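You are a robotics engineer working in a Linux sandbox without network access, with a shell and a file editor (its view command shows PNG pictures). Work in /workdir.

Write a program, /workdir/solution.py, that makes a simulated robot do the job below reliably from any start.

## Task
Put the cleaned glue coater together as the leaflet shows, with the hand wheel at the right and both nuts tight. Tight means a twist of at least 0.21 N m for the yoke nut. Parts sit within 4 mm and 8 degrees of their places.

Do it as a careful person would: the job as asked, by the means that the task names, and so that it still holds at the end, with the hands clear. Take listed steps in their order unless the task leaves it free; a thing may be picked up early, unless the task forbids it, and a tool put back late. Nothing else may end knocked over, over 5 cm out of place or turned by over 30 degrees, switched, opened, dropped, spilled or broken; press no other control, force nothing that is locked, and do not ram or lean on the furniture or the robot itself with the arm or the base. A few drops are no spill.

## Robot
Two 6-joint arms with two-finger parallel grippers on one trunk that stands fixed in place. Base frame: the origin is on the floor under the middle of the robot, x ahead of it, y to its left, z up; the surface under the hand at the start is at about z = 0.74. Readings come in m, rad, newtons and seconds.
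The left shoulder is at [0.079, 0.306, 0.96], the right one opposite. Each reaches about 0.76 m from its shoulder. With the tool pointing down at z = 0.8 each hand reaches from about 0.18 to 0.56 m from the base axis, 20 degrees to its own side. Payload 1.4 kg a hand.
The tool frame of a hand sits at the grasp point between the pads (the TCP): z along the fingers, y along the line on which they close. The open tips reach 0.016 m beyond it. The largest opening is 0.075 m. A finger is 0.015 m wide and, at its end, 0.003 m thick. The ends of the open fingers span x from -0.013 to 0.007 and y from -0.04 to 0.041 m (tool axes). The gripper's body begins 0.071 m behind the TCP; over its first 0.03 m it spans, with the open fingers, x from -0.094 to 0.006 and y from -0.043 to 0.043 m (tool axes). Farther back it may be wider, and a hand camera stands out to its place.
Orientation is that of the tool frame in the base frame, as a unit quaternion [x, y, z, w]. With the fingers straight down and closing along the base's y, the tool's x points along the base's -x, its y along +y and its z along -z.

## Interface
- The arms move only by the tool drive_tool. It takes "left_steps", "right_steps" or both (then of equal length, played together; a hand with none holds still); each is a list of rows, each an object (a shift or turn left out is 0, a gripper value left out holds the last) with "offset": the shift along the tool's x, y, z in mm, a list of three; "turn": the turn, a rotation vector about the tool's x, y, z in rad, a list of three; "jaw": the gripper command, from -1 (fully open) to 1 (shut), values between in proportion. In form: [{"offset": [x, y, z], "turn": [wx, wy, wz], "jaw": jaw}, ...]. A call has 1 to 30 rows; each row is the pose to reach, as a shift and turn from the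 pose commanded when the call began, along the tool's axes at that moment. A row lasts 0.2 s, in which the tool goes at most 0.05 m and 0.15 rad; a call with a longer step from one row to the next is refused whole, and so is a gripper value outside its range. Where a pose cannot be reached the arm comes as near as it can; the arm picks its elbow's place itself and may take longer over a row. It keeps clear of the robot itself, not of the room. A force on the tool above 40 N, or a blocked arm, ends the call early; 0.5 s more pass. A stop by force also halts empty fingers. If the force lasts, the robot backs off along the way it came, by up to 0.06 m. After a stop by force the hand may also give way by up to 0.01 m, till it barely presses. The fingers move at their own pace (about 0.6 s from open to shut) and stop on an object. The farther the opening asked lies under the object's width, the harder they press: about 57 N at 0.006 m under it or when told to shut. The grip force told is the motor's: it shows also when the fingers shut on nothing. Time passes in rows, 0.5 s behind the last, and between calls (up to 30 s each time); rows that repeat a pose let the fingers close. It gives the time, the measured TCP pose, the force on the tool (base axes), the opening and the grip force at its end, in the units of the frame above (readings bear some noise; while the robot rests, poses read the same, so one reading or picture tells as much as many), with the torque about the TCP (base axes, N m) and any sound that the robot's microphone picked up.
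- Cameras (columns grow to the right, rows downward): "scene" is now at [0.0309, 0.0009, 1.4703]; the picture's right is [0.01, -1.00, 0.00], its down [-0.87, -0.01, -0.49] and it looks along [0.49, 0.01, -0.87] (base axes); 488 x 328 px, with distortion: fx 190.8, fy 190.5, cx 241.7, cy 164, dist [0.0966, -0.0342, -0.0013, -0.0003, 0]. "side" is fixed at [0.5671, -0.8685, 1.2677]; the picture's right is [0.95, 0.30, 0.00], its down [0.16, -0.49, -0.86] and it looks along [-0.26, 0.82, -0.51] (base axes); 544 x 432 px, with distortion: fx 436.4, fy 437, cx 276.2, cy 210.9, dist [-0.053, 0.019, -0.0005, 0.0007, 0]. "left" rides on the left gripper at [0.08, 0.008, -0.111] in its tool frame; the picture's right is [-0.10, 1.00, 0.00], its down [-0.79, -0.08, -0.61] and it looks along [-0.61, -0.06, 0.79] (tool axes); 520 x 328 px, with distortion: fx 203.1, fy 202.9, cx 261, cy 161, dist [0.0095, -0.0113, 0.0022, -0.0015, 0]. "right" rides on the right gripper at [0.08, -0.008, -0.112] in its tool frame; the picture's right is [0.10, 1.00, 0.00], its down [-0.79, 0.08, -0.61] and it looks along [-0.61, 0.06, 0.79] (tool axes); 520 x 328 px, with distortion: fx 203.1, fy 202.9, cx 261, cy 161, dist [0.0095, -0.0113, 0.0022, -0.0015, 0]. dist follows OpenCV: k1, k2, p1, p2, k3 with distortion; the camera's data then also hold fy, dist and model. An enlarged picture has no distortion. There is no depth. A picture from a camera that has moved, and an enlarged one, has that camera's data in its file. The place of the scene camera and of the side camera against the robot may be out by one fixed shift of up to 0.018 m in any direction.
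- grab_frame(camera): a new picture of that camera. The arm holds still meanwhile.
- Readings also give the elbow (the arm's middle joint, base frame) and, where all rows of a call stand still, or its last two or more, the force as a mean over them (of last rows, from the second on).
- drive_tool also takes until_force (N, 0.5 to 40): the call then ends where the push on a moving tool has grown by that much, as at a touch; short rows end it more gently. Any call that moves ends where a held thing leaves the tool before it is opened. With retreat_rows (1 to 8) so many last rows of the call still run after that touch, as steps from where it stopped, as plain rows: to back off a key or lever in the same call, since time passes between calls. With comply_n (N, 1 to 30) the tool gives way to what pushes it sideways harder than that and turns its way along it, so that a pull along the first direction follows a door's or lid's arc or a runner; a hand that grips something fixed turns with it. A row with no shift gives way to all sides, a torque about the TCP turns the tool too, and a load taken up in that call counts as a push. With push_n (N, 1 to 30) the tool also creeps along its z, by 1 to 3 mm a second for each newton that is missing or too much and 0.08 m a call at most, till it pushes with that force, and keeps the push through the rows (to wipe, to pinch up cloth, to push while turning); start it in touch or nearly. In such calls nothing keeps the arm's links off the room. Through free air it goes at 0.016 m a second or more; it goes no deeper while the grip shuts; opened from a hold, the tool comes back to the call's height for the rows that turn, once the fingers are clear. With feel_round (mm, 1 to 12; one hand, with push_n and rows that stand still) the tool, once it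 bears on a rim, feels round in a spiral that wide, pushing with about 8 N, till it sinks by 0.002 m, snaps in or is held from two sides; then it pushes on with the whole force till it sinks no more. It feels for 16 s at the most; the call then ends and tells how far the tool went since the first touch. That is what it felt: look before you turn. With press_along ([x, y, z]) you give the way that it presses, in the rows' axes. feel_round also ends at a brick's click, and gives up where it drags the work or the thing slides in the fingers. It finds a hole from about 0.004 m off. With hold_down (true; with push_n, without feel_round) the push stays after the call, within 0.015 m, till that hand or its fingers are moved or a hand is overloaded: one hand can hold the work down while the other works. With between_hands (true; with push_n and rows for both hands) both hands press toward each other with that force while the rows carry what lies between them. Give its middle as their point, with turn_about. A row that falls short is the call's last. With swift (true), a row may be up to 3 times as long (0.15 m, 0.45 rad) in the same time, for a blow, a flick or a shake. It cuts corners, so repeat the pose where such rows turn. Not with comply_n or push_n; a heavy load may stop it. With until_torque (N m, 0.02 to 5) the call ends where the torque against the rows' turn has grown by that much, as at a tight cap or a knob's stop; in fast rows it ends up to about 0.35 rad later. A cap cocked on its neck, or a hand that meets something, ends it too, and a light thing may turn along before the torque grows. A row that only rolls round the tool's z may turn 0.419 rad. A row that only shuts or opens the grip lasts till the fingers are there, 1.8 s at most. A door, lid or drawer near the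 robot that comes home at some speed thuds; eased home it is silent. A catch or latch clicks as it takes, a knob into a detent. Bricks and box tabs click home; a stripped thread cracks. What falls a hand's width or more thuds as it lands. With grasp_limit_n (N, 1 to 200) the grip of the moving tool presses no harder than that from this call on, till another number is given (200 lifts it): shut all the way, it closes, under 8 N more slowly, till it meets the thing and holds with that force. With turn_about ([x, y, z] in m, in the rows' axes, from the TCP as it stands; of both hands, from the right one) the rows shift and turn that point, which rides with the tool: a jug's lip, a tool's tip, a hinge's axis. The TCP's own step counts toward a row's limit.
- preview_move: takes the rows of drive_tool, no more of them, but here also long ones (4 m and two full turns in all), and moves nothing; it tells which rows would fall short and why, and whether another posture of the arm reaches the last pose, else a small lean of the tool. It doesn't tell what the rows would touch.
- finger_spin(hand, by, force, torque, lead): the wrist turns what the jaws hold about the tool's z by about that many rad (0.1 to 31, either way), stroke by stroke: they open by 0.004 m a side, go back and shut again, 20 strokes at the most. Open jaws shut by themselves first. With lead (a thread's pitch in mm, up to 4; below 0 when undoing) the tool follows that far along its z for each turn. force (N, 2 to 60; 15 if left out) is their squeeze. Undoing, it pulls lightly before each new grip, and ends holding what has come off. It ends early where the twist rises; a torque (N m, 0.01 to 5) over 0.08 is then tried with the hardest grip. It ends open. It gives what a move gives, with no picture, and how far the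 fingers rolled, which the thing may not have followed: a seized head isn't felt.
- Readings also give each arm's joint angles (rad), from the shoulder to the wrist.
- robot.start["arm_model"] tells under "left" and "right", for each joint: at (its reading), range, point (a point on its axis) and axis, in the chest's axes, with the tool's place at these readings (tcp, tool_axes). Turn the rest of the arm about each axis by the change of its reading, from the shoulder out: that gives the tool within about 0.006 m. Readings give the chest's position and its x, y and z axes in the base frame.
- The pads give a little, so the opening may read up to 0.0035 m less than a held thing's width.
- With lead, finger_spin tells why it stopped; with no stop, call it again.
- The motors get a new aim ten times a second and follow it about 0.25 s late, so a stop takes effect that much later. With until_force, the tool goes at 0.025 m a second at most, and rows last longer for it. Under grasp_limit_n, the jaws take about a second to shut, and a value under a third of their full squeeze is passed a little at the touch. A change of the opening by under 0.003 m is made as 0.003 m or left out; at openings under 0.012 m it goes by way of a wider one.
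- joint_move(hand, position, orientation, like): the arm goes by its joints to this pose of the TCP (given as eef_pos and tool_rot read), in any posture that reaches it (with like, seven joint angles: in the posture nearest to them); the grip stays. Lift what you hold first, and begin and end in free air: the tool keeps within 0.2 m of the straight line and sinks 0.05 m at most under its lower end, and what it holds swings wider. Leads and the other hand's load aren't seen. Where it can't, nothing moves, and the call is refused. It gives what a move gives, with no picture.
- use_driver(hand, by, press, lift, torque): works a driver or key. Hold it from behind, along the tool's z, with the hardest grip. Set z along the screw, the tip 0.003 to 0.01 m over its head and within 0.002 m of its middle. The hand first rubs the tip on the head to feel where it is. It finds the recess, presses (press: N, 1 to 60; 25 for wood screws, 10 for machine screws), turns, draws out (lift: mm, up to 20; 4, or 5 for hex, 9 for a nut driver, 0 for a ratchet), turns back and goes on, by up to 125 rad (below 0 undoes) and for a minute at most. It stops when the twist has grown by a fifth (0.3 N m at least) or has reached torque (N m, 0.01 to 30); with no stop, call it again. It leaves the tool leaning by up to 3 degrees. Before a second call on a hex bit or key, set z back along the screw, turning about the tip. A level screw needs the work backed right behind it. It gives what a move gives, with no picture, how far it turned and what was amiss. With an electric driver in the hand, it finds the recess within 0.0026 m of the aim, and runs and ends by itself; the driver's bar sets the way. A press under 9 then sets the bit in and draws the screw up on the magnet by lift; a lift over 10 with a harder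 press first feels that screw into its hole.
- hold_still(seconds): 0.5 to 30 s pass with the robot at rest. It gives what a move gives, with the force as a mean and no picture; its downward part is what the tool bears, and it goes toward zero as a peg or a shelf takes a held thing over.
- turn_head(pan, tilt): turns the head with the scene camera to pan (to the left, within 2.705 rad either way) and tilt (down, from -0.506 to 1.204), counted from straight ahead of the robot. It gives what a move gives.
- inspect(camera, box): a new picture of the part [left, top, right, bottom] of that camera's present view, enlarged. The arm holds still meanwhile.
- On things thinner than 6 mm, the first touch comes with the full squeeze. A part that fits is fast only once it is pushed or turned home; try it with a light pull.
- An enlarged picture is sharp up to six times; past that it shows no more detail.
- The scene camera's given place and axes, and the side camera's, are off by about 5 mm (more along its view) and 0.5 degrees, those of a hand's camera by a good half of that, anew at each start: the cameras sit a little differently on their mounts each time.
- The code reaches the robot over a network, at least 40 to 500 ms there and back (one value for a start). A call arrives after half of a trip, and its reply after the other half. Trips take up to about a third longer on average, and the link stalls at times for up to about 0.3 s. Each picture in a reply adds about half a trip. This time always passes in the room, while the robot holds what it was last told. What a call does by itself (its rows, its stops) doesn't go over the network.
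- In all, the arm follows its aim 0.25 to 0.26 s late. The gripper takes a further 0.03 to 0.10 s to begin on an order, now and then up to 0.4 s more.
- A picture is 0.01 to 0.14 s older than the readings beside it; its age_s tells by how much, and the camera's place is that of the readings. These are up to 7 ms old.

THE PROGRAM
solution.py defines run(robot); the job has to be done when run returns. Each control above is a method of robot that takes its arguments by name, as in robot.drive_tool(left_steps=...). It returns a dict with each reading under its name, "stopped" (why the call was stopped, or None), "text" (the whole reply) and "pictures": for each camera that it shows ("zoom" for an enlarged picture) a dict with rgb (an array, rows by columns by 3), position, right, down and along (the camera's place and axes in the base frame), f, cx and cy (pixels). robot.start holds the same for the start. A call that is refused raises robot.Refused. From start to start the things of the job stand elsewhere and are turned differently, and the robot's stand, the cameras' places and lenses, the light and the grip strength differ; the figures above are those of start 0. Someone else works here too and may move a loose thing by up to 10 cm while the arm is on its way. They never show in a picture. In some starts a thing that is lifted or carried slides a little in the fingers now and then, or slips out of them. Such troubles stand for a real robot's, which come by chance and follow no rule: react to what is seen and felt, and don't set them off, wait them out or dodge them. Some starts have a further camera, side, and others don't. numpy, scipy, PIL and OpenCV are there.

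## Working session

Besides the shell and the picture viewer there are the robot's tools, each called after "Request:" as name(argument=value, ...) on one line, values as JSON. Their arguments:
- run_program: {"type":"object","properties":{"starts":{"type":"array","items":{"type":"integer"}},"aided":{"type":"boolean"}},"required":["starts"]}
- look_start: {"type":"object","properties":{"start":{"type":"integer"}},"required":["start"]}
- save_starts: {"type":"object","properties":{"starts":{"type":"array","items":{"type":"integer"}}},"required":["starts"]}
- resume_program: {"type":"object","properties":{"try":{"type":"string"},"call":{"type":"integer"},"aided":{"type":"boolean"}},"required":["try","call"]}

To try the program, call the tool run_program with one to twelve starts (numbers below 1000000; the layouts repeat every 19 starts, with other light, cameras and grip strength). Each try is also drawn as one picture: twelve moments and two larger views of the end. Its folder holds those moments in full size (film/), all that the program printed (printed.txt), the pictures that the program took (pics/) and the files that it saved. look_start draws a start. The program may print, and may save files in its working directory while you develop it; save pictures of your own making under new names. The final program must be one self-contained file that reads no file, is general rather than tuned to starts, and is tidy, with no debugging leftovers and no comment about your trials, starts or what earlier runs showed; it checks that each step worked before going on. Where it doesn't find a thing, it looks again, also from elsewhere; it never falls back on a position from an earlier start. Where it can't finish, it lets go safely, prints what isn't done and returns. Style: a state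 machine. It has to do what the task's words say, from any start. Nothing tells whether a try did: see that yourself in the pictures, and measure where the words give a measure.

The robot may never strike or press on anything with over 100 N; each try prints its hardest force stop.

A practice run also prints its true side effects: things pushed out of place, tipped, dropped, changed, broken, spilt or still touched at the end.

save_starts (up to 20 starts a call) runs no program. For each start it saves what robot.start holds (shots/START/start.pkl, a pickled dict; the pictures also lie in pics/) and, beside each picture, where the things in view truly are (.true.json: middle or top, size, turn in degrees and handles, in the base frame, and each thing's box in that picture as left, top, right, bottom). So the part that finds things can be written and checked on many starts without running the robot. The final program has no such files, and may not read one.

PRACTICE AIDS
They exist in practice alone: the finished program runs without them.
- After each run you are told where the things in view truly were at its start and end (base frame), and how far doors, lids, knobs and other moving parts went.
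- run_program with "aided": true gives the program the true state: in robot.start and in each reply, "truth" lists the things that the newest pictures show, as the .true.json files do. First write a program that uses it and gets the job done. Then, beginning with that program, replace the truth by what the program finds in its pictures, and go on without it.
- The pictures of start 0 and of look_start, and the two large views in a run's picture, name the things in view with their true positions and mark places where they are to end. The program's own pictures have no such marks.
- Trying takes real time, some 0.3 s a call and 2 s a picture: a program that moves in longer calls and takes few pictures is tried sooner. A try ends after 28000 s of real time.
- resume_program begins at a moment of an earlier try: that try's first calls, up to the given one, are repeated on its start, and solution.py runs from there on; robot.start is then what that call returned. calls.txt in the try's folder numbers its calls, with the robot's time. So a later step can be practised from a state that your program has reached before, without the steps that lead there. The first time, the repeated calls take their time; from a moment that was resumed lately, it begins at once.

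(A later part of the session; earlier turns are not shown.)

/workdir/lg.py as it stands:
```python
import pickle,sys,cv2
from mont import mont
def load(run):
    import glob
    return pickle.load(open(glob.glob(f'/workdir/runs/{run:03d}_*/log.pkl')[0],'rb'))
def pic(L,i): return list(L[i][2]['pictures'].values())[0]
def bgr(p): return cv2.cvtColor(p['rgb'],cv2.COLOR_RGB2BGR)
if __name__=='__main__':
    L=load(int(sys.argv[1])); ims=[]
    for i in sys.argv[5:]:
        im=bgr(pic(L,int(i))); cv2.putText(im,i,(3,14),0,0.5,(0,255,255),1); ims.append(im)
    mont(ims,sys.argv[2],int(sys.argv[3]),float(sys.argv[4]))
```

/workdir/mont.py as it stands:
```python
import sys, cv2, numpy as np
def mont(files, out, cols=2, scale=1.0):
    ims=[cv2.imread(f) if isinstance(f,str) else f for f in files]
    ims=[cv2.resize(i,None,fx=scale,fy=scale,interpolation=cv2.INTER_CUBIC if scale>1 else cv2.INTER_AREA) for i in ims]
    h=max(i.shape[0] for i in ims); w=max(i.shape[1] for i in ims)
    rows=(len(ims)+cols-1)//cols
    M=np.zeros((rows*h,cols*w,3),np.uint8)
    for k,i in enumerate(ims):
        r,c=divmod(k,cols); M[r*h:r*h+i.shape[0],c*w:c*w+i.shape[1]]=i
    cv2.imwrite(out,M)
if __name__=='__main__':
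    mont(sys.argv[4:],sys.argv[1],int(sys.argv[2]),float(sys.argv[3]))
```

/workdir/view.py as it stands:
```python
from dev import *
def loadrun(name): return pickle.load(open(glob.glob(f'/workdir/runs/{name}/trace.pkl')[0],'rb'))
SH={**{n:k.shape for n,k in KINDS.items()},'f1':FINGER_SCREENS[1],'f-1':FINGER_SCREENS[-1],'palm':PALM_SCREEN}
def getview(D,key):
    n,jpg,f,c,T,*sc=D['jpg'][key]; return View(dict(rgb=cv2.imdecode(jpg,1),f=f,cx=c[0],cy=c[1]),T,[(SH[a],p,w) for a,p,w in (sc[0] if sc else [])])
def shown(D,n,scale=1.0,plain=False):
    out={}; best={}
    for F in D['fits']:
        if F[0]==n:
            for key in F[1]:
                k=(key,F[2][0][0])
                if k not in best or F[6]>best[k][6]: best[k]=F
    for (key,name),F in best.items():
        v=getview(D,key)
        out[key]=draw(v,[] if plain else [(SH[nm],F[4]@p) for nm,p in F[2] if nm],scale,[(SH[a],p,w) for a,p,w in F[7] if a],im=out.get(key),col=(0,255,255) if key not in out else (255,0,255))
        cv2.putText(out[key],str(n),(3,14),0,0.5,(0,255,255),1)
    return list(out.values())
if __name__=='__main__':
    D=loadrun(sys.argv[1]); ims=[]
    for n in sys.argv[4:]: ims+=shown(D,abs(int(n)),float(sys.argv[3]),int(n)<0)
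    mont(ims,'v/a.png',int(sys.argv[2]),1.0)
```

```bash
cd /workdir; ls; wc -l src/*; cat dev.py; cat /tmp/t6.py
```

```text
att.sh
bench
body_d.pkl
built.py
cal6.pkl
cal6b.pkl
calib.py
calib2.py
calib3.py
calib4.py
cl.py
conv.py
det.py
detall.sh
dev.py
drift.py
ed.py
ex
fit_finger.py
fit_finger2.py
fit_frame.py
fit_parts.py
fol.py
frame_fit.pkl
grip_view.py
idt.pkl
idt.py
jl.py
kin.py
lagstat.py
layall.sh
layouts.py
lg.py
meas.py
mkb.py
mont.py
notes.sh
pans.py
pics
pk.py
refit.py
res.py
rollfit.py
runs
shapes_p.py
shots
solution.py
src
src_025
src_030
start0
summ.py
tru.py
twin.py
twin2.py
v
view.py
   274 src/a_geom.py
   305 src/b_parts.py
   252 src/c_see.py
   292 src/d_reach.py
   371 src/e_plan.py
   309 src/f_arm.py
   340 src/g_measure.py
   287 src/h_survey.py
   213 src/i_fit.py
   388 src/j_job.py
   109 src/x_dev.py
  3140 total
import glob,sys,pickle,json
_src=''.join(open(f).read() for f in sorted(glob.glob('/workdir/src/[a-z]_*.py')))
open('/workdir/built.py','w').write(_src)
exec(compile(_src,'/workdir/built.py','exec'),globals())
from mont import mont
from lg import load,pic
def draw(view,items,scale=2,screens=(),col=(0,255,255),im=None,crop=None):
    if im is None: im=cv2.resize(cv2.cvtColor(view.rgb,cv2.COLOR_RGB2BGR),None,fx=scale,fy=scale,interpolation=cv2.INTER_CUBIC)
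    allp=[]
    for k,(shape,T) in enumerate(items):
        e=Edges(view,shape,T,list(screens)+[(s,p,-0.15e-3) for j,(s,p) in enumerate(items) if j!=k],most=None)
        for p in e.pixels: cv2.circle(im,tuple(int(round(v*8)) for v in ((p+0.5)*scale-0.5)),6,col,-1,cv2.LINE_AA,3)
        allp+=list(e.pixels)
    if crop and allp:
        a=np.array(allp)*scale; lo=np.maximum(a.min(0)-crop,0).astype(int); hi=(a.max(0)+crop).astype(int)
        im=im[lo[1]:hi[1],lo[0]:hi[0]]
    return im
def tpose(t): return pose(t['centre'],rot(EZ*t['yaw']*DEG))
if __name__=='__main__': open('/workdir/solution.py','w').write(_src.replace('RESUME=None','RESUME=%r'%('/workdir/runs/%s/ck_%s.pkl'%tuple(sys.argv[1:3]) if len(sys.argv)>2 else None)))
import sys; sys.path.insert(0,'/workdir')
from view import *
import re
for d in sorted(glob.glob('runs/03[01]_*'))[int(sys.argv[1])::2]:
    run=d.split('/')[1]
    if not glob.glob(d+'/trace.pkl'): continue
    lines=open(d+'/notes.txt').read().split('\n'); D=None; ck=None
    for l in lines:
        if 'STATE' in l: ck=(int(l.split()[0]),l.split()[2])
        if ' recognise ' in l and ck[1]=='INSPECT':
            n=int(l.split()[0]); D=D or loadrun(run)
            job,st,_=thaw(f'{d}/ck_{ck[0]}.pkl',None)
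            ks=[F[1] for F in D['fits'] if F[0]==n and len(F[1])==2]
            if not ks or st is not State.INSPECT: continue
            f=recognise([getview(D,k) for k in ks[0]],job.bench,job.thing,42*MM)
            print(run,' '.join(l.split()[:5]),'%.0f'%time.process_time(),'-> %.2f'%f.share,mm(step_between(job.thing.T,job.thing.kind.nearest(f.T,job.thing.T))),flush=True)
```

```bash
cd /workdir; cat src/g_measure.py
```

```text
# ---------------------------------------------------------------- measuring with a hand's camera

ALONE = np.eye(4)


def extent(shape, T):
    """The corners of the box round a placed shape."""
    return apply(T, box(*np.c_[shape.low, shape.high].ravel()))


def slid(view, shape, guesses, span, screens, grain=None):
    """Each guess and where it matches best up to span m sideways, the best first; and how fine that is."""
    scale = view.f / norm(view.eye - guesses[0][:3, 3])
    grain = max(grain or min(shape.radius / 22, 2 * MM), 1 / scale)
    outlines = view.outlines(round(scale * grain * 2) / 2)
    matches = [(*outlines.best(view, shape, T, span, screens), T) for T in guesses]
    return [match[1:] for match in sorted(matches, key=lambda m: -m[0])], grain


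def locate(view, shape, guesses, span, spread, screens=(), grain=None, tried=3):
    """The best fit of a shape that lies up to span m sideways from one of the guessed poses."""
    matches, grain = slid(view, shape, guesses, span, screens, grain)
    return max((fit([view], [(shape, ALONE)], T, spread, 3 * grain, screens) for T, _ in matches[:tried]),
               key=lambda f: f.score)


def grounded(bench, kind, T, eye):
    """The pose, moved along the ray from an eye, in which a part touches the table or a mat."""
    ray = unit(T[:3, 3] - eye)
    for share in (1, 1, 0.5):
        T = shifted(T, ray * share * bench.height_of(kind, T) / max(-ray[2], 0.2))
    return T


def identify(view, bench, kind, place, span, screens, tried=6):
    """The best fit of a part that lies in any stance, also on the edge of a mat, near a place."""
    around = place + np.c_[ring(min(kind.shape.radius + 0.3 * span, 0.06), 16), np.zeros(16)]
    rise, leans = (bench.ground(around) - TABLE_Z) / MAT_HEIGHT, [np.eye(3)]
    if 0 < rise.sum() < 16 and not kind.raised:
        across = np.cross(unit(rise @ (around - place)), EZ)
        leans += [rot(across * share * min(MAT_HEIGHT / kind.shape.radius, 0.55)) for share in (0.45, 0.9)]
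    guesses = [grounded(bench, kind, pose(place, lean) @ stance, view.eye)
               for lean, stance in itertools.product(leans, kind.stances)]
    matches, grain = slid(view, kind.shape, guesses, span, screens)
    tilt = min(0.1 * (1 if len(leans) > 1 else 0.3), 2 * MM / kind.shape.radius)
    known = prior((5 * MM, 5 * MM, 1.5 * MM), (tilt, tilt, 8 * DEG))
    starts = [grounded(bench, kind, pose(T[:3, 3], guess[:3, :3]), view.eye) for T, guess in matches[:tried]]
    return max((fit([view], [(kind.shape, ALONE)], T, known, 3 * grain, screens) for T in starts),
               key=lambda f: f.score)


def tumbled(view, bench, kind, place, span, screens):
    """The best fits of a part that lies near a place in any way at all, as when it leans on something."""
    spins = Rotation.random(max(3000 // len(kind.alike), 400), 0).as_matrix()
    guesses = [grounded(bench, kind, pose(place, R), view.eye) for R in spins]
    matches, grain = slid(view, kind.shape, guesses, span, screens, kind.shape.radius / 13)
    starts = [grounded(bench, kind, pose(T[:3, 3], guess[:3, :3]), view.eye) for T, guess in matches[:24]]
    fits = [fit([view], [(kind.shape, ALONE)], T, prior(5 * MM, 10 * DEG), 3 * grain, screens) for T in starts]
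    return sorted(fits, key=lambda f: -f.score)[:3]


def finger_shift(sights):
    """How far fingers, seen at several openings, stand from where the camera's stated place has them."""
    def settle(shift):
        for reach in np.array([2, 1.3, 0.9, 0.7, 0.7]) * MM:
            information, pull, score = np.eye(3) / (2.5 * MM) ** 2, -shift / (2.5 * MM) ** 2, 0.0
            for (view, gap), s in itertools.product(sights, SIDES):
                wide = reach * view.f / 0.14
                edges = Edges(view, FINGER_ENDS[s], pose(shift + s * gap / 2 * EY), most=None)
                offsets, firm = edges.search(view, wide)
                firm = firm / (1 + (2 * offsets / wide) ** 2) ** 2
                offset = np.take_along_axis(offsets, firm.argmax(1)[:, None], 1)[:, 0]
                near_tip = FINGER_ENDS[s].points[edges.index, 2] > -33 * MM
                weight, slopes = edges.weight / 12 * firm.max(1) * edges.outline * near_tip, edges.rate
                information, pull = information + slopes.T * weight @ slopes, pull + slopes.T * weight @ offset
                score += weight.sum()
            shift = shift + np.linalg.solve(information, pull)
        return score, shift

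    down = sights[0][0].T[:3, 1]
    starts = [(a * EY + b * down) * 2.2 * MM for a in range(-3, 4) for b in range(-2, 3, 2)]
    return max(map(settle, starts), key=lambda found: found[0])[1]


def find_mount(arm):
    """Measures where the camera sits on the gripper, by the outline of the fingers."""
    sights = []
    for opening in (20 * MM, 55 * MM):
        arm.set_jaws(opening)
        tips = box(-30, 6, -opening / MM / 2 - 8, opening / MM / 2 + 8, -20, 16) * MM
        view = arm.look(apply(arm.tool, tips), 5 * MM)
        view.T, view.screens = arm.read_mount, []
        sights.append((view, opening))
    arm.mount = shifted(arm.read_mount, -finger_shift(sights))


def at_tool(spread, frame, tool):
    """The covariance of a tool pose that is known from a sight of the frame."""
    carry = np.eye(6)
    carry[:3, 3:] = np.cross(tool[:3, 3] - frame[:3, 3], np.eye(3))
    return carry @ (spread + np.diag(np.r_[[0.3 * MM] * 3, [0.08 * DEG] * 3] ** 2)) @ carry.T


def lookouts(arm, bench, count=160):
    """Safe postures of all sorts from which the hand's camera sees the whole frame."""
    random = np.random.default_rng(0)
    corners = extent(FRAME.shape, bench.frame.T)
    tree, middle = cKDTree(bench.cloud()[::4]), corners.mean(0)
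    postures = []
    for q in random.uniform((-0.7, -0.2, 0.8, -0.2, 0.9, -1.8), (1.2, 1.1, 2.5, 1.45, 2.25, 1.8), (12000, 6)):
        tool = arm.linkage.read_tool(q)
        if not (0.84 < tool[2, 3] < 1.04 and 0.22 < tool[0, 3] < middle[0] and tool[2, 2] < -0.55
                and -0.45 < arm.linkage.side * tool[1, 3] < 0.1):
            continue
        arm.camera.T = tool @ arm.mount
        body = gripper_corners(tool[None], WIDEST)[0]
        if (0.18 < norm(arm.camera.eye - middle) < 0.46 and body[:, 2].min() > TABLE_Z + 0.1
                and arm.camera.within(arm.camera.project(corners)[0], 0).mean() > 0.8
                and tree.query(body)[0].min() > 0.07
                and not PALM_SCREEN.hides(apply(inv(tool), middle[None]), arm.mount[:3, 3], 0.01)[0]):
            postures.append(q)
        if len(postures) == count:
            break
    return postures


def calibrate(arm, bench, sights=7):
    """Learns an arm's errors from sights of the frame out of the most telling postures."""
    frame, linkage = bench.frame.T, arm.linkage
    linkage.error, linkage.sightings = 0 * linkage.error, []
    postures = lookouts(arm, bench)
    gains = []
    for q in postures:
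        slopes, tool = linkage.sensitivity(q), linkage.tool(q)
        gains.append(slopes.T @ np.linalg.solve(at_tool(np.diag([3e-7] * 3 + [3e-6] * 3), frame, tool), slopes))
    known = np.eye(len(linkage.error))
    for _ in range(min(sights + 6, len(postures))):
        seen = len(linkage.sightings)
        worth = np.linalg.slogdet(known + np.array(gains))[1]
        if seen < 2:
            worth += 300 * np.minimum([linkage.tool(q)[2, 3] for q in postures], 0.98)
        q, gain = postures.pop(worth.argmax()), gains.pop(worth.argmax())
        try:
            arm.follow(arm.route(bench, q, 25 * MM if seen > 1 else 60 * MM))
        except NoWay:
            continue
        if arm.mount is arm.read_mount:
            find_mount(arm)
            arm.set_jaws(WIDEST)
        span = (0.055, 0.035, 0.025, 0.015)[min(seen, 3)]
        view = arm.look(extent(FRAME.shape, frame), span / 2)
        middle = apply(frame, 0.06 * EZ)
        ray = unit(middle - view.eye)
        guesses = [shifted(about(middle, rot(ray * roll * span * 0.8)) @ frame, ray * far * span * 0.35)
                   for roll in range(-2, 3) for far in (-1, 0, 1)]
        found = locate(view, FRAME.shape, guesses, span, prior(0.03, 0.1))
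        found = max(found, fit([view], [(FRAME.shape, ALONE)], found.T, prior(0.03, 0.1), 10 * MM), key=lambda f: f.score)
        note("calibrate", arm.hand, seen, found.share, mm(step_between(frame, found.T)))
        if found.share > 0.42:
            tool = frame @ inv(found.T) @ arm.tool
            linkage.learn(arm.q, tool, at_tool(np.linalg.inv(found.information), frame, tool))
            known += gain
        if len(linkage.sightings) == sights:
            return
    if len(linkage.sightings) < 4:
        raise Trouble(f"the {arm.hand} hand's camera does not find the frame")


def screens_near(bench, thing):
    """The known things near a thing, which may hide it."""
    near = [t for t in bench.things if t is not thing
            and norm(t.place - thing.place) < t.kind.shape.radius + thing.kind.shape.radius + 0.05]
    return [(t.kind.shape, t.T, 0.8 * MM) for t in near]


def sight_frame(arm, bench, views, spread):
    """Corrects the arm's pose and its views by where the frame shows; tells whether it showed."""
    views.append(arm.look(extent(FRAME.shape, bench.frame.T), 0))
    T, screens, fits = bench.frame.T, screens_near(bench, bench.frame), []
    bodies = [body for body in bench.assembly() if body[0] in (FRAME.shape, YOKE.shape)]
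    screens = [s for s in screens if all(s[0] is not shape for shape, _ in bodies)]
    for wide in (spread, 3.5 * MM, 6 * MM):
        fits.append(fit(views, bodies, T, prior(wide, wide / 0.25), 3 * wide, screens))
        if fits[-1].share > 0.56:
            break
    found = max(fits, key=lambda f: f.score)
    note("frame", found.share, mm(step_between(T, found.T)))
    if found.share < 0.43:
        return False
    motion = T @ inv(found.T)
    arm.linkage.drift = motion @ arm.linkage.drift
    for view in views:
        view.carry(motion)
    return True


def find_frame(arm, bench):
    """Measures the frame anew after it has been moved."""
    for attempt in range(3):
        view = arm.look(extent(FRAME.shape, bench.frame.T), 15 * MM)
        guesses = [bench.frame.T @ turn(EZ, a * 3 * DEG) for a in range(-3, 4)]
        found = locate(view, FRAME.shape, guesses, 25 * MM, prior((0.02, 0.02, 0.004), (0.01, 0.01, 0.1)),
                       screens_near(bench, bench.frame))
        note("find frame", found.share, mm(step_between(bench.frame.T, found.T)))
        if found.share > 0.45:
            return bench.move_frame(found.T)
        for q in lookouts(arm, bench, attempt + 1)[-1:]:
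            arm.follow(arm.route(bench, q))
    raise Lost("the frame is not found")


def fit_part(views, kind, T, screens):
    """The fit of a part near a pose; several views judge it each alone, as they agree only within a mm or two."""
    bodies = [(kind.shape, ALONE)]
    found = fit(views, bodies, T, prior(4 * MM, np.array([3, 3, 15 if kind is NUT else 3]) * DEG, T), 6 * MM, screens)
    if len(views) == 1:
        return found
    each = [fit([view], bodies, found.T, prior(1 * MM, 0.5 * DEG), 2 * MM, screens) for view in views]
    return Fit(found.T, found.information, sum(f.found for f in each), sum(f.expected for f in each))


def or_twin(views, kind, found, screens):
    """A part's fit, or that of the part turned over if it shows clearly better."""
    twins = [fit_part(views, kind, T, screens) for T in kind.twins(found.T)]
    return max([found, *twins], key=lambda f: f.score + 0.07 * found.expected * (f is found))


def measure_loose(arm, bench, thing):
    """The pose of the thing in front of the open fingers."""
    kind, screens, known = thing.kind, screens_near(bench, thing), prior(4 * MM, 3 * DEG)
    views, bodies, found = [arm.look(extent(kind.shape, thing.T), 12 * MM)], [(kind.shape, ALONE)], None
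    if kind is not FRAME and bench.in_frame(thing.T) and sight_frame(arm, bench, views, 2 * MM):
        found = fit(views[:1], bodies, thing.T, prior(1 * MM, 1.5 * DEG), 3 * MM, screens)
    if not found or found.share < 0.45:
        found = max(locate(views[0], kind.shape, [thing.T], 12 * MM, known, screens),
                    fit(views[:1], bodies, thing.T, known, 8 * MM, screens), key=lambda f: f.score)
    if kind is not FRAME:
        found = or_twin(views[:1], kind, found, screens)
        if found.share < 0.52:
            other = recognise([arm.look(extent(kind.shape, thing.T), 35 * MM)], bench, thing, 35 * MM)
            found = other if other.share > found.share + 0.1 else found
    note("take", kind.name, found.share, mm(step_between(thing.T, found.T)))
    if found.share < 0.38:
        raise Lost(f"the {kind.name} is not where it was", thing)
    return kind.nearest(found.T, thing.T)


def measure_grip(arm, bench, view, spread):
    """Fits the held part between the fingers, where it may have slid; tells whether it showed."""
    held, tool = arm.held, arm.tool
    held.T, shape, screens = arm.load, held.kind.shape, screens_near(bench, held)

    def loose(by):
        return prior((by, 0.4 * MM, by), (1.2 * DEG, by / 0.025, 1.2 * DEG), tool)

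    found = fit([view], [(shape, ALONE)], held.T, loose(spread), 3 * spread, screens)
    if found.share < 0.62:
        slid = [tool @ turn(EY, a * 7 * DEG) @ arm.grip for a in range(-3, 4)]
        other = locate(view, shape, slid, 8 * MM, loose(3 * MM), screens)
        if other.share > found.share + 0.06 and abs((inv(tool) @ other.T - arm.grip)[1, 3]) < 2 * MM:
            found = other
    note("grip", found.share, found.expected, mm(step_between(arm.grip, inv(tool) @ found.T)))
    if found.share > 0.4 and found.found > 150:
        arm.grip, held.T = inv(tool) @ found.T, found.T
    return found.share > 0.3


def find_in_seat(arm, bench, thing, seat):
    """Where a part that was let go in its seat shows from two or three sides, or None."""
    shape, frame = thing.kind.shape, bench.frame.T
    thing.T = frame @ seat.home(inv(frame) @ thing.T)
    guesses = [shifted(thing.T, h * EZ) for h in np.arange(0, seat.mouth + 8 * MM, 5 * MM)]
    views, best, screens = [], None, screens_near(bench, thing)
    for _ in tour(arm, bench, thing, 5):
        pair = [arm.look(extent(shape, thing.T), 10 * MM)]
        if not sight_frame(arm, bench, pair, 2 * MM):
            continue
        views.append(pair[0])
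        if len(views) > 1:
            known = prior(3 * MM, 4 * DEG)
            best = or_twin(views, thing.kind, fit_part(views, thing.kind, thing.T, screens), screens)
            if best.share < 0.6:
                views.append(pair[1])
                starts = [locate(view, shape, guesses, 4 * MM, known, screens).T for view in (views[0], *pair)]
                best = max([best] + [fit_part(views, thing.kind, T, screens) for T in starts],
                           key=lambda f: f.share * (f.found > 100))
            note("CHECK", thing.kind.name, best.share, best.expected, mm(step_between(inv(frame) @ thing.T, inv(frame) @ best.T)), seat.off(inv(frame) @ best.T))
            if len(views) > 3 or best.share > 0.45 and seat.off(inv(frame) @ best.T) < 1:
                break
    return best.T if best and best.share > 0.4 else None


def recognise(views, bench, thing, span):
    """The best fit of a loose part that may lie in another stance, up to span m from where it was."""
    kind, screens = thing.kind, screens_near(bench, thing)
    starts = [identify(view, bench, kind, thing.place, span, screens).T for view in views] + [thing.T]
    fits = [fit_part(views, kind, T, screens) for T in starts]
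    if not any(f.share > 0.58 and f.found > 100 for f in fits):
        starts = [f.T for view in views for f in tumbled(view, bench, kind, thing.place, span, screens)]
        fits += [f for f in (fit_part(views, kind, T, screens) for T in starts) if f.share > 0.5]
    found = or_twin(views, kind, max(fits, key=lambda f: f.score if f.found > 100 else -np.inf), screens)
    note("recognise", kind.name, found.share, found.found, mm(step_between(thing.T, kind.nearest(found.T, thing.T))))
    return found


def tour(arm, bench, thing, count):
    """Takes the hand's camera to one vantage on a thing after the other."""
    for tool in itertools.islice(vantages(arm, bench, thing), count):
        try:
            arm.travel(bench, tool)
        except NoWay:
            continue
        yield


def vantages(arm, bench, thing):
    """Safe tool poses from which the hand's camera sees a thing, the best first and then unlike ones."""
    axes = np.array([rot(EZ * bearing) @ rot(EY * (np.pi - tilt)) @ rot(EZ * roll)
                     for bearing in np.arange(-120, 121, 30) * DEG for tilt in np.arange(5, 70, 15) * DEG
                     for roll in np.arange(-90, 91, 30) * DEG])
    tools = np.concatenate([backed(np.array([pose(thing.place, R) for R in axes]), d) for d in (0.08, 0.13, 0.2)])
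    tools = tools[arm.linkage.slack(arm.linkage.joints(tools)) > 0.12]
    if len(tools):
        apart, above = bench.clearance(arm.linkage, tools, WIDEST, bench.cloud())
        tools = tools[np.minimum(apart, above) > 0.023]
    eyes = (tools @ arm.mount)[:, :3, 3]
    points = thing.cloud[::max(1, len(thing.cloud) // 40)]
    others = [(shape, inv(T)) for shape, T, _ in screens_near(bench, thing)]
    merit = -2 * np.linalg.norm(eyes - thing.place, axis=1)
    for k, eye in enumerate(eyes):
        hidden = [shape.hides(apply(back, points), apply(back, eye)) for shape, back in others]
        merit[k] -= np.mean(np.any(hidden, axis=0))
    ways = unit(eyes - thing.place)
    while np.isfinite(merit).any():
        best = merit.argmax()
        merit[ways @ ways[best] > np.cos(20 * DEG)] = -np.inf
        merit -= 0.6 * np.maximum(ways @ ways[best], 0.4)
        yield tools[best]
```

```bash
cd /workdir; cat src/j_job.py
```

```text
# ---------------------------------------------------------------- the job

class State(enum.Enum):
    (SURVEY, CALIBRATE, MAKE_ROOM, PULL, CHOOSE, INSPECT, RAKE, TAKE, SET_DOWN, FIT, CHECK, SCREW,
     RECOVER, SEARCH, FINISH, END) = range(16)


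class Job:
    """The state machine.  Each state is a method that returns the next state."""

    PATIENCE = 14

    def __init__(self, robot):
        self.head = Head(robot)
        self.arms = [Arm(robot, hand) for hand in HANDS]
        self.arms[0].other, self.arms[1].other = self.arms[::-1]
        self.linkages = [arm.linkage for arm in self.arms]
        self.steps = leaflet_steps()
        self.bench = self.thing = self.seat = self.leg = self.berth = None
        self.calibrated = self.in_doubt = False
        self.detours = self.pulls = 0
        self.slack_nuts = []

    def run(self, state=State.SURVEY):
        while state is not State.END:
            checkpoint(self, state)
            try:
                state = getattr(self, state.name.lower())()
            except Trouble as trouble:
                print(f"{state.name.lower()}: {trouble}")
                note("TROUBLE", trouble)
                self.detours += 1
                if isinstance(trouble, Lost) and trouble.thing:
                    self.bench.give_up(trouble.thing)
                elif state in (State.FIT, State.TAKE) and not isinstance(trouble, Slipped):
                    self.leg.shun(self.bench)
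                if state is State.FINISH:
                    state = State.END
                else:
                    state = State.RECOVER if self.detours < self.PATIENCE + 4 else State.FINISH
        self.report()

    @property
    def arm(self):
        return self.arms[self.leg.arm]

    def free_arm(self, index):
        """An arm, once the other one is out of its way."""
        self.arms[1 - index].park(self.bench)
        return self.arms[index]

    def nearer_arm(self, place):
        return self.free_arm(int(np.argmin([norm(place - linkage.shoulder) for linkage in self.linkages])))

    def open_seats(self):
        """The free seats of the leaflet's next step."""
        return next((free for free in ([s for s in step if not s.thing] for step in self.steps) if free), [])

    def survey(self):
        """Finds the frame, the mats, the parts and what else stands in the way."""
        for arm in self.arms:
            arm.rise()
        self.bench = self.head.survey()
        return State.CALIBRATE

    def calibrate(self):
        """Lets each arm learn its errors against the frame."""
        bench = self.bench
        for arm in self.arms:
            calibrate(arm, bench)
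            arm.park(bench)
        if follow_frame(self.head.look(extent(FRAME.shape, bench.frame.T)), bench):
            raise Trouble("the frame has moved")
        self.calibrated, self.berth = True, berth(bench)
        return State.MAKE_ROOM

    def make_room(self):
        """Takes loose parts out of the way on which the frame slides into the arms' reach."""
        bench = self.bench
        if norm(self.berth[:3, 3] - bench.frame.place) > 20 * MM and self.pulls < 3:
            bench.reserved = swept(bench.frame.T, self.berth)
            way = cKDTree(bench.reserved[:, :2])
            blocking = [t for t in bench.loose() if way.query(t.cloud[:, :2])[0].min() < 18 * MM]
            if self.clear_away(blocking):
                return State.TAKE
            if all(way.query(t.cloud[:, :2])[0].min() > 5 * MM for t in blocking):
                return State.PULL
        self.berth, bench.reserved = None, bench.reserved[:0]
        return State.CHOOSE

    def clear_away(self, things):
        """Plans to take one of these things to a free spot; tells whether there is a way."""
        for thing in things:
            legs = plan_aside(self.bench, self.linkages, thing)
            if legs:
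                self.thing, self.leg = thing, legs[0]
                return True
        return False

    def pull(self):
        """Slides the frame, which is too heavy to lift, toward the robot."""
        bench, self.thing = self.bench, self.bench.frame
        self.pulls += 1
        self.leg = plan_pull(bench, self.linkages, self.berth)
        note("PULL", bench.frame.place, self.berth[:3, 3], self.leg and (HANDS[self.leg.arm], self.leg.width, inv(bench.frame.T)[:3] @ self.leg.take[:, 3]))
        if not self.leg or not self.grasp():
            return State.MAKE_ROOM
        arm = self.arm
        start, force = arm.tool, 6.0
        goal = shifted(start, (self.berth[:3, 3] - bench.frame.place) * (1, 1, 0))
        for _ in range(30):
            here = np.r_[arm.tool[:2, 3], start[2, 3]]
            left = goal[:3, 3] - here
            if norm(left) < 4 * MM or force > 27:
                break
            step = unit(left) * min(norm(left), 15 * MM)
            arm.press((pose(here + step, start[:3, :3]), force * unit(left) + 10 * EZ), pace=4 * MM)
            force += 150 * (here + step - arm.tool[:3, 3]) @ unit(left)
            note("  pull", force, mm(step_between(goal, arm.tool)))
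        arm.relax()
        arm.relax()
        self.let_go(arm, self.leg.opening)
        find_frame(arm, bench)
        return State.MAKE_ROOM

    def choose(self):
        """Picks the leaflet's next part and the way to its seat."""
        bench, seats = self.bench, self.open_seats()
        if self.detours > self.PATIENCE or not (seats or self.slack_nuts):
            return State.FINISH
        if self.in_doubt:
            return State.SEARCH
        if self.berth is not None:
            return State.MAKE_ROOM
        if self.slack_nuts:
            return State.SCREW
        loose = bench.loose(seats[0].kind)
        if not loose:
            self.detours, bench.misses = self.detours + 2, []
            raise Lost(f"no {seats[0].kind.name} is in sight")
        for thing, seat in itertools.product(loose, seats):
            if not thing.inspected and norm(thing.place - apply(bench.frame.T, seat.at[:3, 3])) < 12 * MM:
                self.thing, self.seat = thing, seat
                return State.CHECK
        plans = [(*plan(bench, self.linkages, thing, seats), thing) for thing in loose]
        legs, worth, self.thing = max(plans, key=lambda p: p[1] + 2 * (p[2] is self.thing))
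        doubtful = self.thing.T[2, 2] < 0.8 and self.thing.kind in (LOWER, UPPER, NUT)
        if legs and (self.thing.inspected or not doubtful):
            self.leg = legs[0]
            note("PLAN", self.thing.kind.name, len(legs), HANDS[self.leg.arm], self.leg.width * 1000, worth, np.degrees(np.arccos(-self.leg.take[2, 2])), np.degrees(np.arccos(-self.leg.leave[2, 2])))
            return State.TAKE
        if not self.thing.inspected:
            return State.INSPECT
        self.detours += 1
        place = self.thing.place
        legs = plan_fetch(bench, self.linkages, self.thing) if self.thing.kind in SMALL_PARTS else None
        if legs:
            self.leg = legs[0]
            note("FETCH", HANDS[self.leg.arm], self.leg.goal.T[:3, 3])
            return State.TAKE
        if min(norm(place - linkage.shoulder) for linkage in self.linkages) > 0.62:
            return State.RAKE
        if self.clear_away([t for t in bench.loose() if 0 < norm(t.place - place) < 0.07 + t.kind.shape.radius]):
            return State.TAKE
        raise Trouble(f"no way is found to bring the {self.thing.kind.name} to its place")

    def inspect(self):
        """Looks at a loose part from close by and from two sides."""
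        bench, thing = self.bench, self.thing
        arm, views = self.nearer_arm(thing.place), []
        for _ in tour(arm, bench, thing, 4):
            views.append(arm.look(extent(thing.kind.shape, thing.T), 40 * MM))
            if len(views) == 2:
                break
        found = recognise(views, bench, thing, 42 * MM)
        if found.share < 0.42:
            raise Lost(f"the {thing.kind.name} is not where it was", thing)
        thing.T, thing.inspected = found.T, True
        return State.CHOOSE

    def rake(self):
        """Drags a part that lies out of the fingers' reach nearer, with a fingertip on its top."""
        bench, thing = self.bench, self.thing
        way = plan_rake(bench, self.linkages, thing)
        if not way:
            raise Trouble(f"the {thing.kind.name} is out of reach")
        arm, touch, drag = self.free_arm(way[0]), way[1], way[2]
        note("RAKE", drag / MM, np.degrees(np.arccos(-touch[2, 2])), arm.linkage.joints(touch))
        arm.opening = 0.0
        arm.travel(bench, shifted(touch, 20 * MM * EZ + 20 * MM * unit(drag)))
        found = recognise([arm.look(extent(thing.kind.shape, thing.T), 15 * MM)], bench, thing, 12 * MM)
        miss = found.T[:3, 3] - thing.place
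        if found.share < 0.4 or norm(miss) > 15 * MM:
            raise Lost(f"the {thing.kind.name} is not where it was", thing)
        touch = shifted(touch, miss)
        arm.move(shifted(touch, 14 * MM * EZ), shifted(touch, 5 * MM * EZ), pace=4 * MM)
        arm.settle(shifted(touch, 5 * MM * EZ))
        note("  over", mm(step_between(touch, arm.tool)))
        arm.press((touch, -3 * EZ), pace=2 * MM)
        note("  touch", mm(step_between(touch, arm.tool)))
        arm.press((shifted(touch, drag), 2 * unit(drag) - 3 * EZ), pace=3 * MM)
        note("  dragged", mm(step_between(touch, arm.tool)))
        arm.press((shifted(arm.tool, 25 * MM * EZ), NO_PUSH))
        thing.T = shifted(found.T, 0.7 * drag)
        return State.INSPECT

    def grasp(self):
        """Looks at the thing from close by and shuts the fingers on it, unless it lies otherwise than planned."""
        bench, thing, leg = self.bench, self.thing, self.leg
        arm, hold = self.free_arm(leg.arm), inv(thing.T) @ leg.take
        arm.opening = leg.opening
        arm.travel(bench, backed(leg.take, STAND_OFF))
        found = measure_loose(arm, bench, thing)
        miss = step_between(thing.T, found)
        thing.T = found
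        if norm(miss[:3]) > 8 * MM or norm(miss[3:]) > 8 * DEG:
            self.detours += 0.5
            return False
        goal = thing.T @ hold
        arm.move(backed(goal, 35 * MM), backed(goal, 20 * MM), goal, pace=6 * MM)
        arm.settle(goal)
        note("  settled", mm(step_between(goal, arm.tool)))
        arm.grip = inv(arm.tool) @ thing.T
        arm.grip[1, 3] = inv(hold)[1, 3]
        arm.set_jaws(0.0)
        note("  gap", arm.gap / MM, leg.width / MM)
        arm.held, arm.held_gap = thing, arm.gap
        sound = abs(arm.gap - leg.width + 1 * MM) < 3.5 * MM if leg.start.kind is thing.kind else arm.gap > 5 * MM
        if not sound:
            self.let_go(arm, leg.opening)
            raise Trouble(f"the {thing.kind.name} does not sit right in the fingers")
        return True

    def let_go(self, arm, opening):
        if arm.held is self.bench.frame:
            self.bench.move_frame(level(arm.load))
        else:
            arm.held.T, arm.held.inspected = arm.load, False
        arm.held = None
        arm.relax()
        arm.set_jaws(opening)
        if arm.gap < opening - 1.5 * MM:
            arm.set_jaws(arm.gap - 3 * MM)
        arm.withdraw()

    def take(self):
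        """Picks the part up and measures it in the fingers."""
        if not self.grasp():
            return State.CHOOSE
        arm = self.arm
        arm.move(shifted(arm.tool, self.leg.start.lift * EZ))
        view = arm.look(extent(self.thing.kind.shape, arm.load), 6 * MM)
        if not measure_grip(arm, self.bench, view, 2 * MM) and arm.gap < 3 * MM:
            raise Trouble(f"the {self.thing.kind.name} is not in the fingers")
        return State.FIT if isinstance(self.leg.goal, SeatStation) else State.SET_DOWN

    def put(self, arm, rest, tool):
        """Sets the held part down in a pose that the tool was to reach."""
        thing = arm.held
        goal = thing.kind.nearest(rest, tool @ arm.grip)
        if thing.kind.axis is not None:
            goal[:3, :3] = swing(tool[:3, :3] @ arm.grip[:3, :3] @ thing.kind.axis,
                                 goal[:3, :3] @ thing.kind.axis) @ tool[:3, :3] @ arm.grip[:3, :3]
        arm.travel(self.bench, shifted(goal, LIFT * EZ) @ inv(arm.grip))
        measure_grip(arm, self.bench, arm.look(extent(thing.kind.shape, arm.load), 8 * MM), 1.5 * MM)
        arm.press((shifted(goal, -3 * MM * EZ) @ inv(arm.grip), NO_PUSH), pace=5 * MM)
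        note("set down", mm(step_between(goal, arm.load)))
        self.let_go(arm, self.leg.opening)
        thing.T = shifted(goal, (thing.place - goal[:3, 3]) * (1, 1, 0))

    def set_down(self):
        self.put(self.arm, self.leg.goal.T, self.leg.leave)
        self.detours += 1
        return State.CHOOSE

    def fit(self):
        """Brings the held part into its seat and lets go of it."""
        fitting = Fitting(self.arm, self.bench, self.leg)
        fitting.enter()
        fitting.lower()
        self.let_go(self.arm, self.leg.width + fitting.seat.spare)
        self.seat = fitting.seat
        return State.CHECK

    def check(self):
        """Looks whether the part that was let go sits in its seat."""
        bench, thing, seat = self.bench, self.thing, self.seat
        seat.tries += 1
        busy = [arm for arm in self.arms if not arm.parked]
        T = find_in_seat(busy[0] if busy else self.free_arm(seat.tries % 2), bench, thing, seat)
        if T is None:
            raise Lost(f"the {thing.kind.name} does not show in its seat", thing if seat.tries % 2 == 0 else None)
        if seat.off(inv(bench.frame.T) @ T) >= 1:
            note("NOT SEATED")
            thing.T, thing.inspected = T, True
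            self.detours += 1
            return State.CHOOSE
        thing.seat, seat.thing, self.detours = seat, thing, 0
        thing.T = shifted(thing.T, (T[:3, 3] - thing.place) * (0.6, 0.6, 1 if thing.kind is NUT else 0.6))
        if thing.kind is NUT:
            self.slack_nuts = [seat] + [t.seat for t in bench.things if t.kind is NUT and t.seat and t is not thing]
        return State.CHOOSE

    def screw(self):
        """Tightens a nut; the first one is tried again after the second."""
        seat = self.slack_nuts[0]
        strokes = plan_strokes(self.bench, self.linkages, seat)
        if not strokes:
            raise Trouble("no arm can turn the nut")
        arm, tools = strokes[int(self.detours) % len(strokes)]
        note("STROKES", arm, len(tools), np.degrees(np.arccos(-tools[0, 2, 2])))
        Screwing(self.free_arm(arm), self.bench, seat, tools).tighten()
        self.detours = 0
        self.slack_nuts.pop(0)
        return State.CHOOSE

    def recover(self):
        """Empties the hands and takes them clear of the work."""
        if not self.calibrated:
            return State.SURVEY
        self.in_doubt = True
        for arm in self.arms:
            if not arm.parked:
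                self.empty(arm)
        return State.CHOOSE

    def empty(self, arm):
        """Sets down what a hand still holds, and draws the hand back."""
        bench, thing = self.bench, arm.held
        arm.relax()
        if thing is bench.frame:
            return self.let_go(arm, self.leg.opening)
        if thing and arm.gap < 3 * MM:
            view = arm.look(extent(thing.kind.shape, arm.load), 8 * MM)
            if self.leg.width > 6 * MM or not measure_grip(arm, bench, view, 2 * MM):
                bench.things.remove(thing)
                thing = arm.held = None
        if not thing:
            if arm.opening < arm.gap - 3 * MM:
                arm.set_jaws(min(arm.gap + 12 * MM, WIDEST))
            return arm.withdraw(35 * MM)
        lift = bench.frame.place[2] + STUD_TOP * MM + 10 * MM if bench.in_frame(arm.load) else TABLE_Z + LIFT
        arm.press((shifted(arm.tool, max(lift - thing.kind.lowest(arm.load), 0) * EZ), NO_PUSH), pace=5 * MM)
        measure_grip(arm, bench, arm.look(extent(thing.kind.shape, arm.load), 10 * MM), 3 * MM)
        rest = plan_release(bench, arm.linkage, thing, arm.grip, self.leg.opening, self.leg.start.T)
        if not rest:
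            raise Trouble(f"there is no place to set the {thing.kind.name} down")
        self.put(arm, *rest)

    def search(self):
        """Looks over the bench anew with the head and, for a part that it does not see, with the hands."""
        bench = self.bench
        for arm in self.arms:
            arm.park(bench)
        view = self.head.look(WORK_AREA.corners)
        if follow_frame(view, bench) and len(bench.assembly()) == 1:
            self.berth, self.pulls = berth(bench), 0
        review(view, bench)
        self.in_doubt, seats = False, self.open_seats()
        around = apply(bench.frame.T, np.array([(0, 0.1, 0), (0, -0.1, 0), (0.13, 0, 0), (-0.13, 0, 0)]))
        for place in [*around, *(apply(T, (x, 0, 0)) for T in bench.mats for x in (-0.1, 0.12))]:
            if not seats or bench.loose(seats[0].kind):
                break
            arm, probe = self.nearer_arm(place), Thing(SLEEVE, pose(place + 0.02 * EZ))
            for _ in tour(arm, bench, probe, 1):
                Scan(arm.look(place[None], 0.12), bench).add_missing()
        return State.CHOOSE

    def finish(self):
        """Leaves both hands empty and clear of the work."""
        for arm in self.arms if self.bench else ():
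            if arm.held:
                below = self.bench.height_of(arm.held.kind, arm.load) if arm.held is not self.bench.frame else 0
                for _ in range(int(below / (5 * MM)) + 2):
                    height = arm.tool[2, 3]
                    arm.press((shifted(arm.tool, -5 * MM * EZ), NO_PUSH))
                    if height - arm.tool[2, 3] < 1.5 * MM:
                        break
                self.let_go(arm, self.leg.opening)
            arm.park(self.bench)
        return State.END

    def report(self):
        missing = [seat.kind.name for step in self.steps for seat in step if not seat.thing]
        missing += ["tightening a nut"] * len(self.slack_nuts)
        print("Not done: " + ", ".join(missing) if missing else "The glue coater is together and both nuts are tight.")
```

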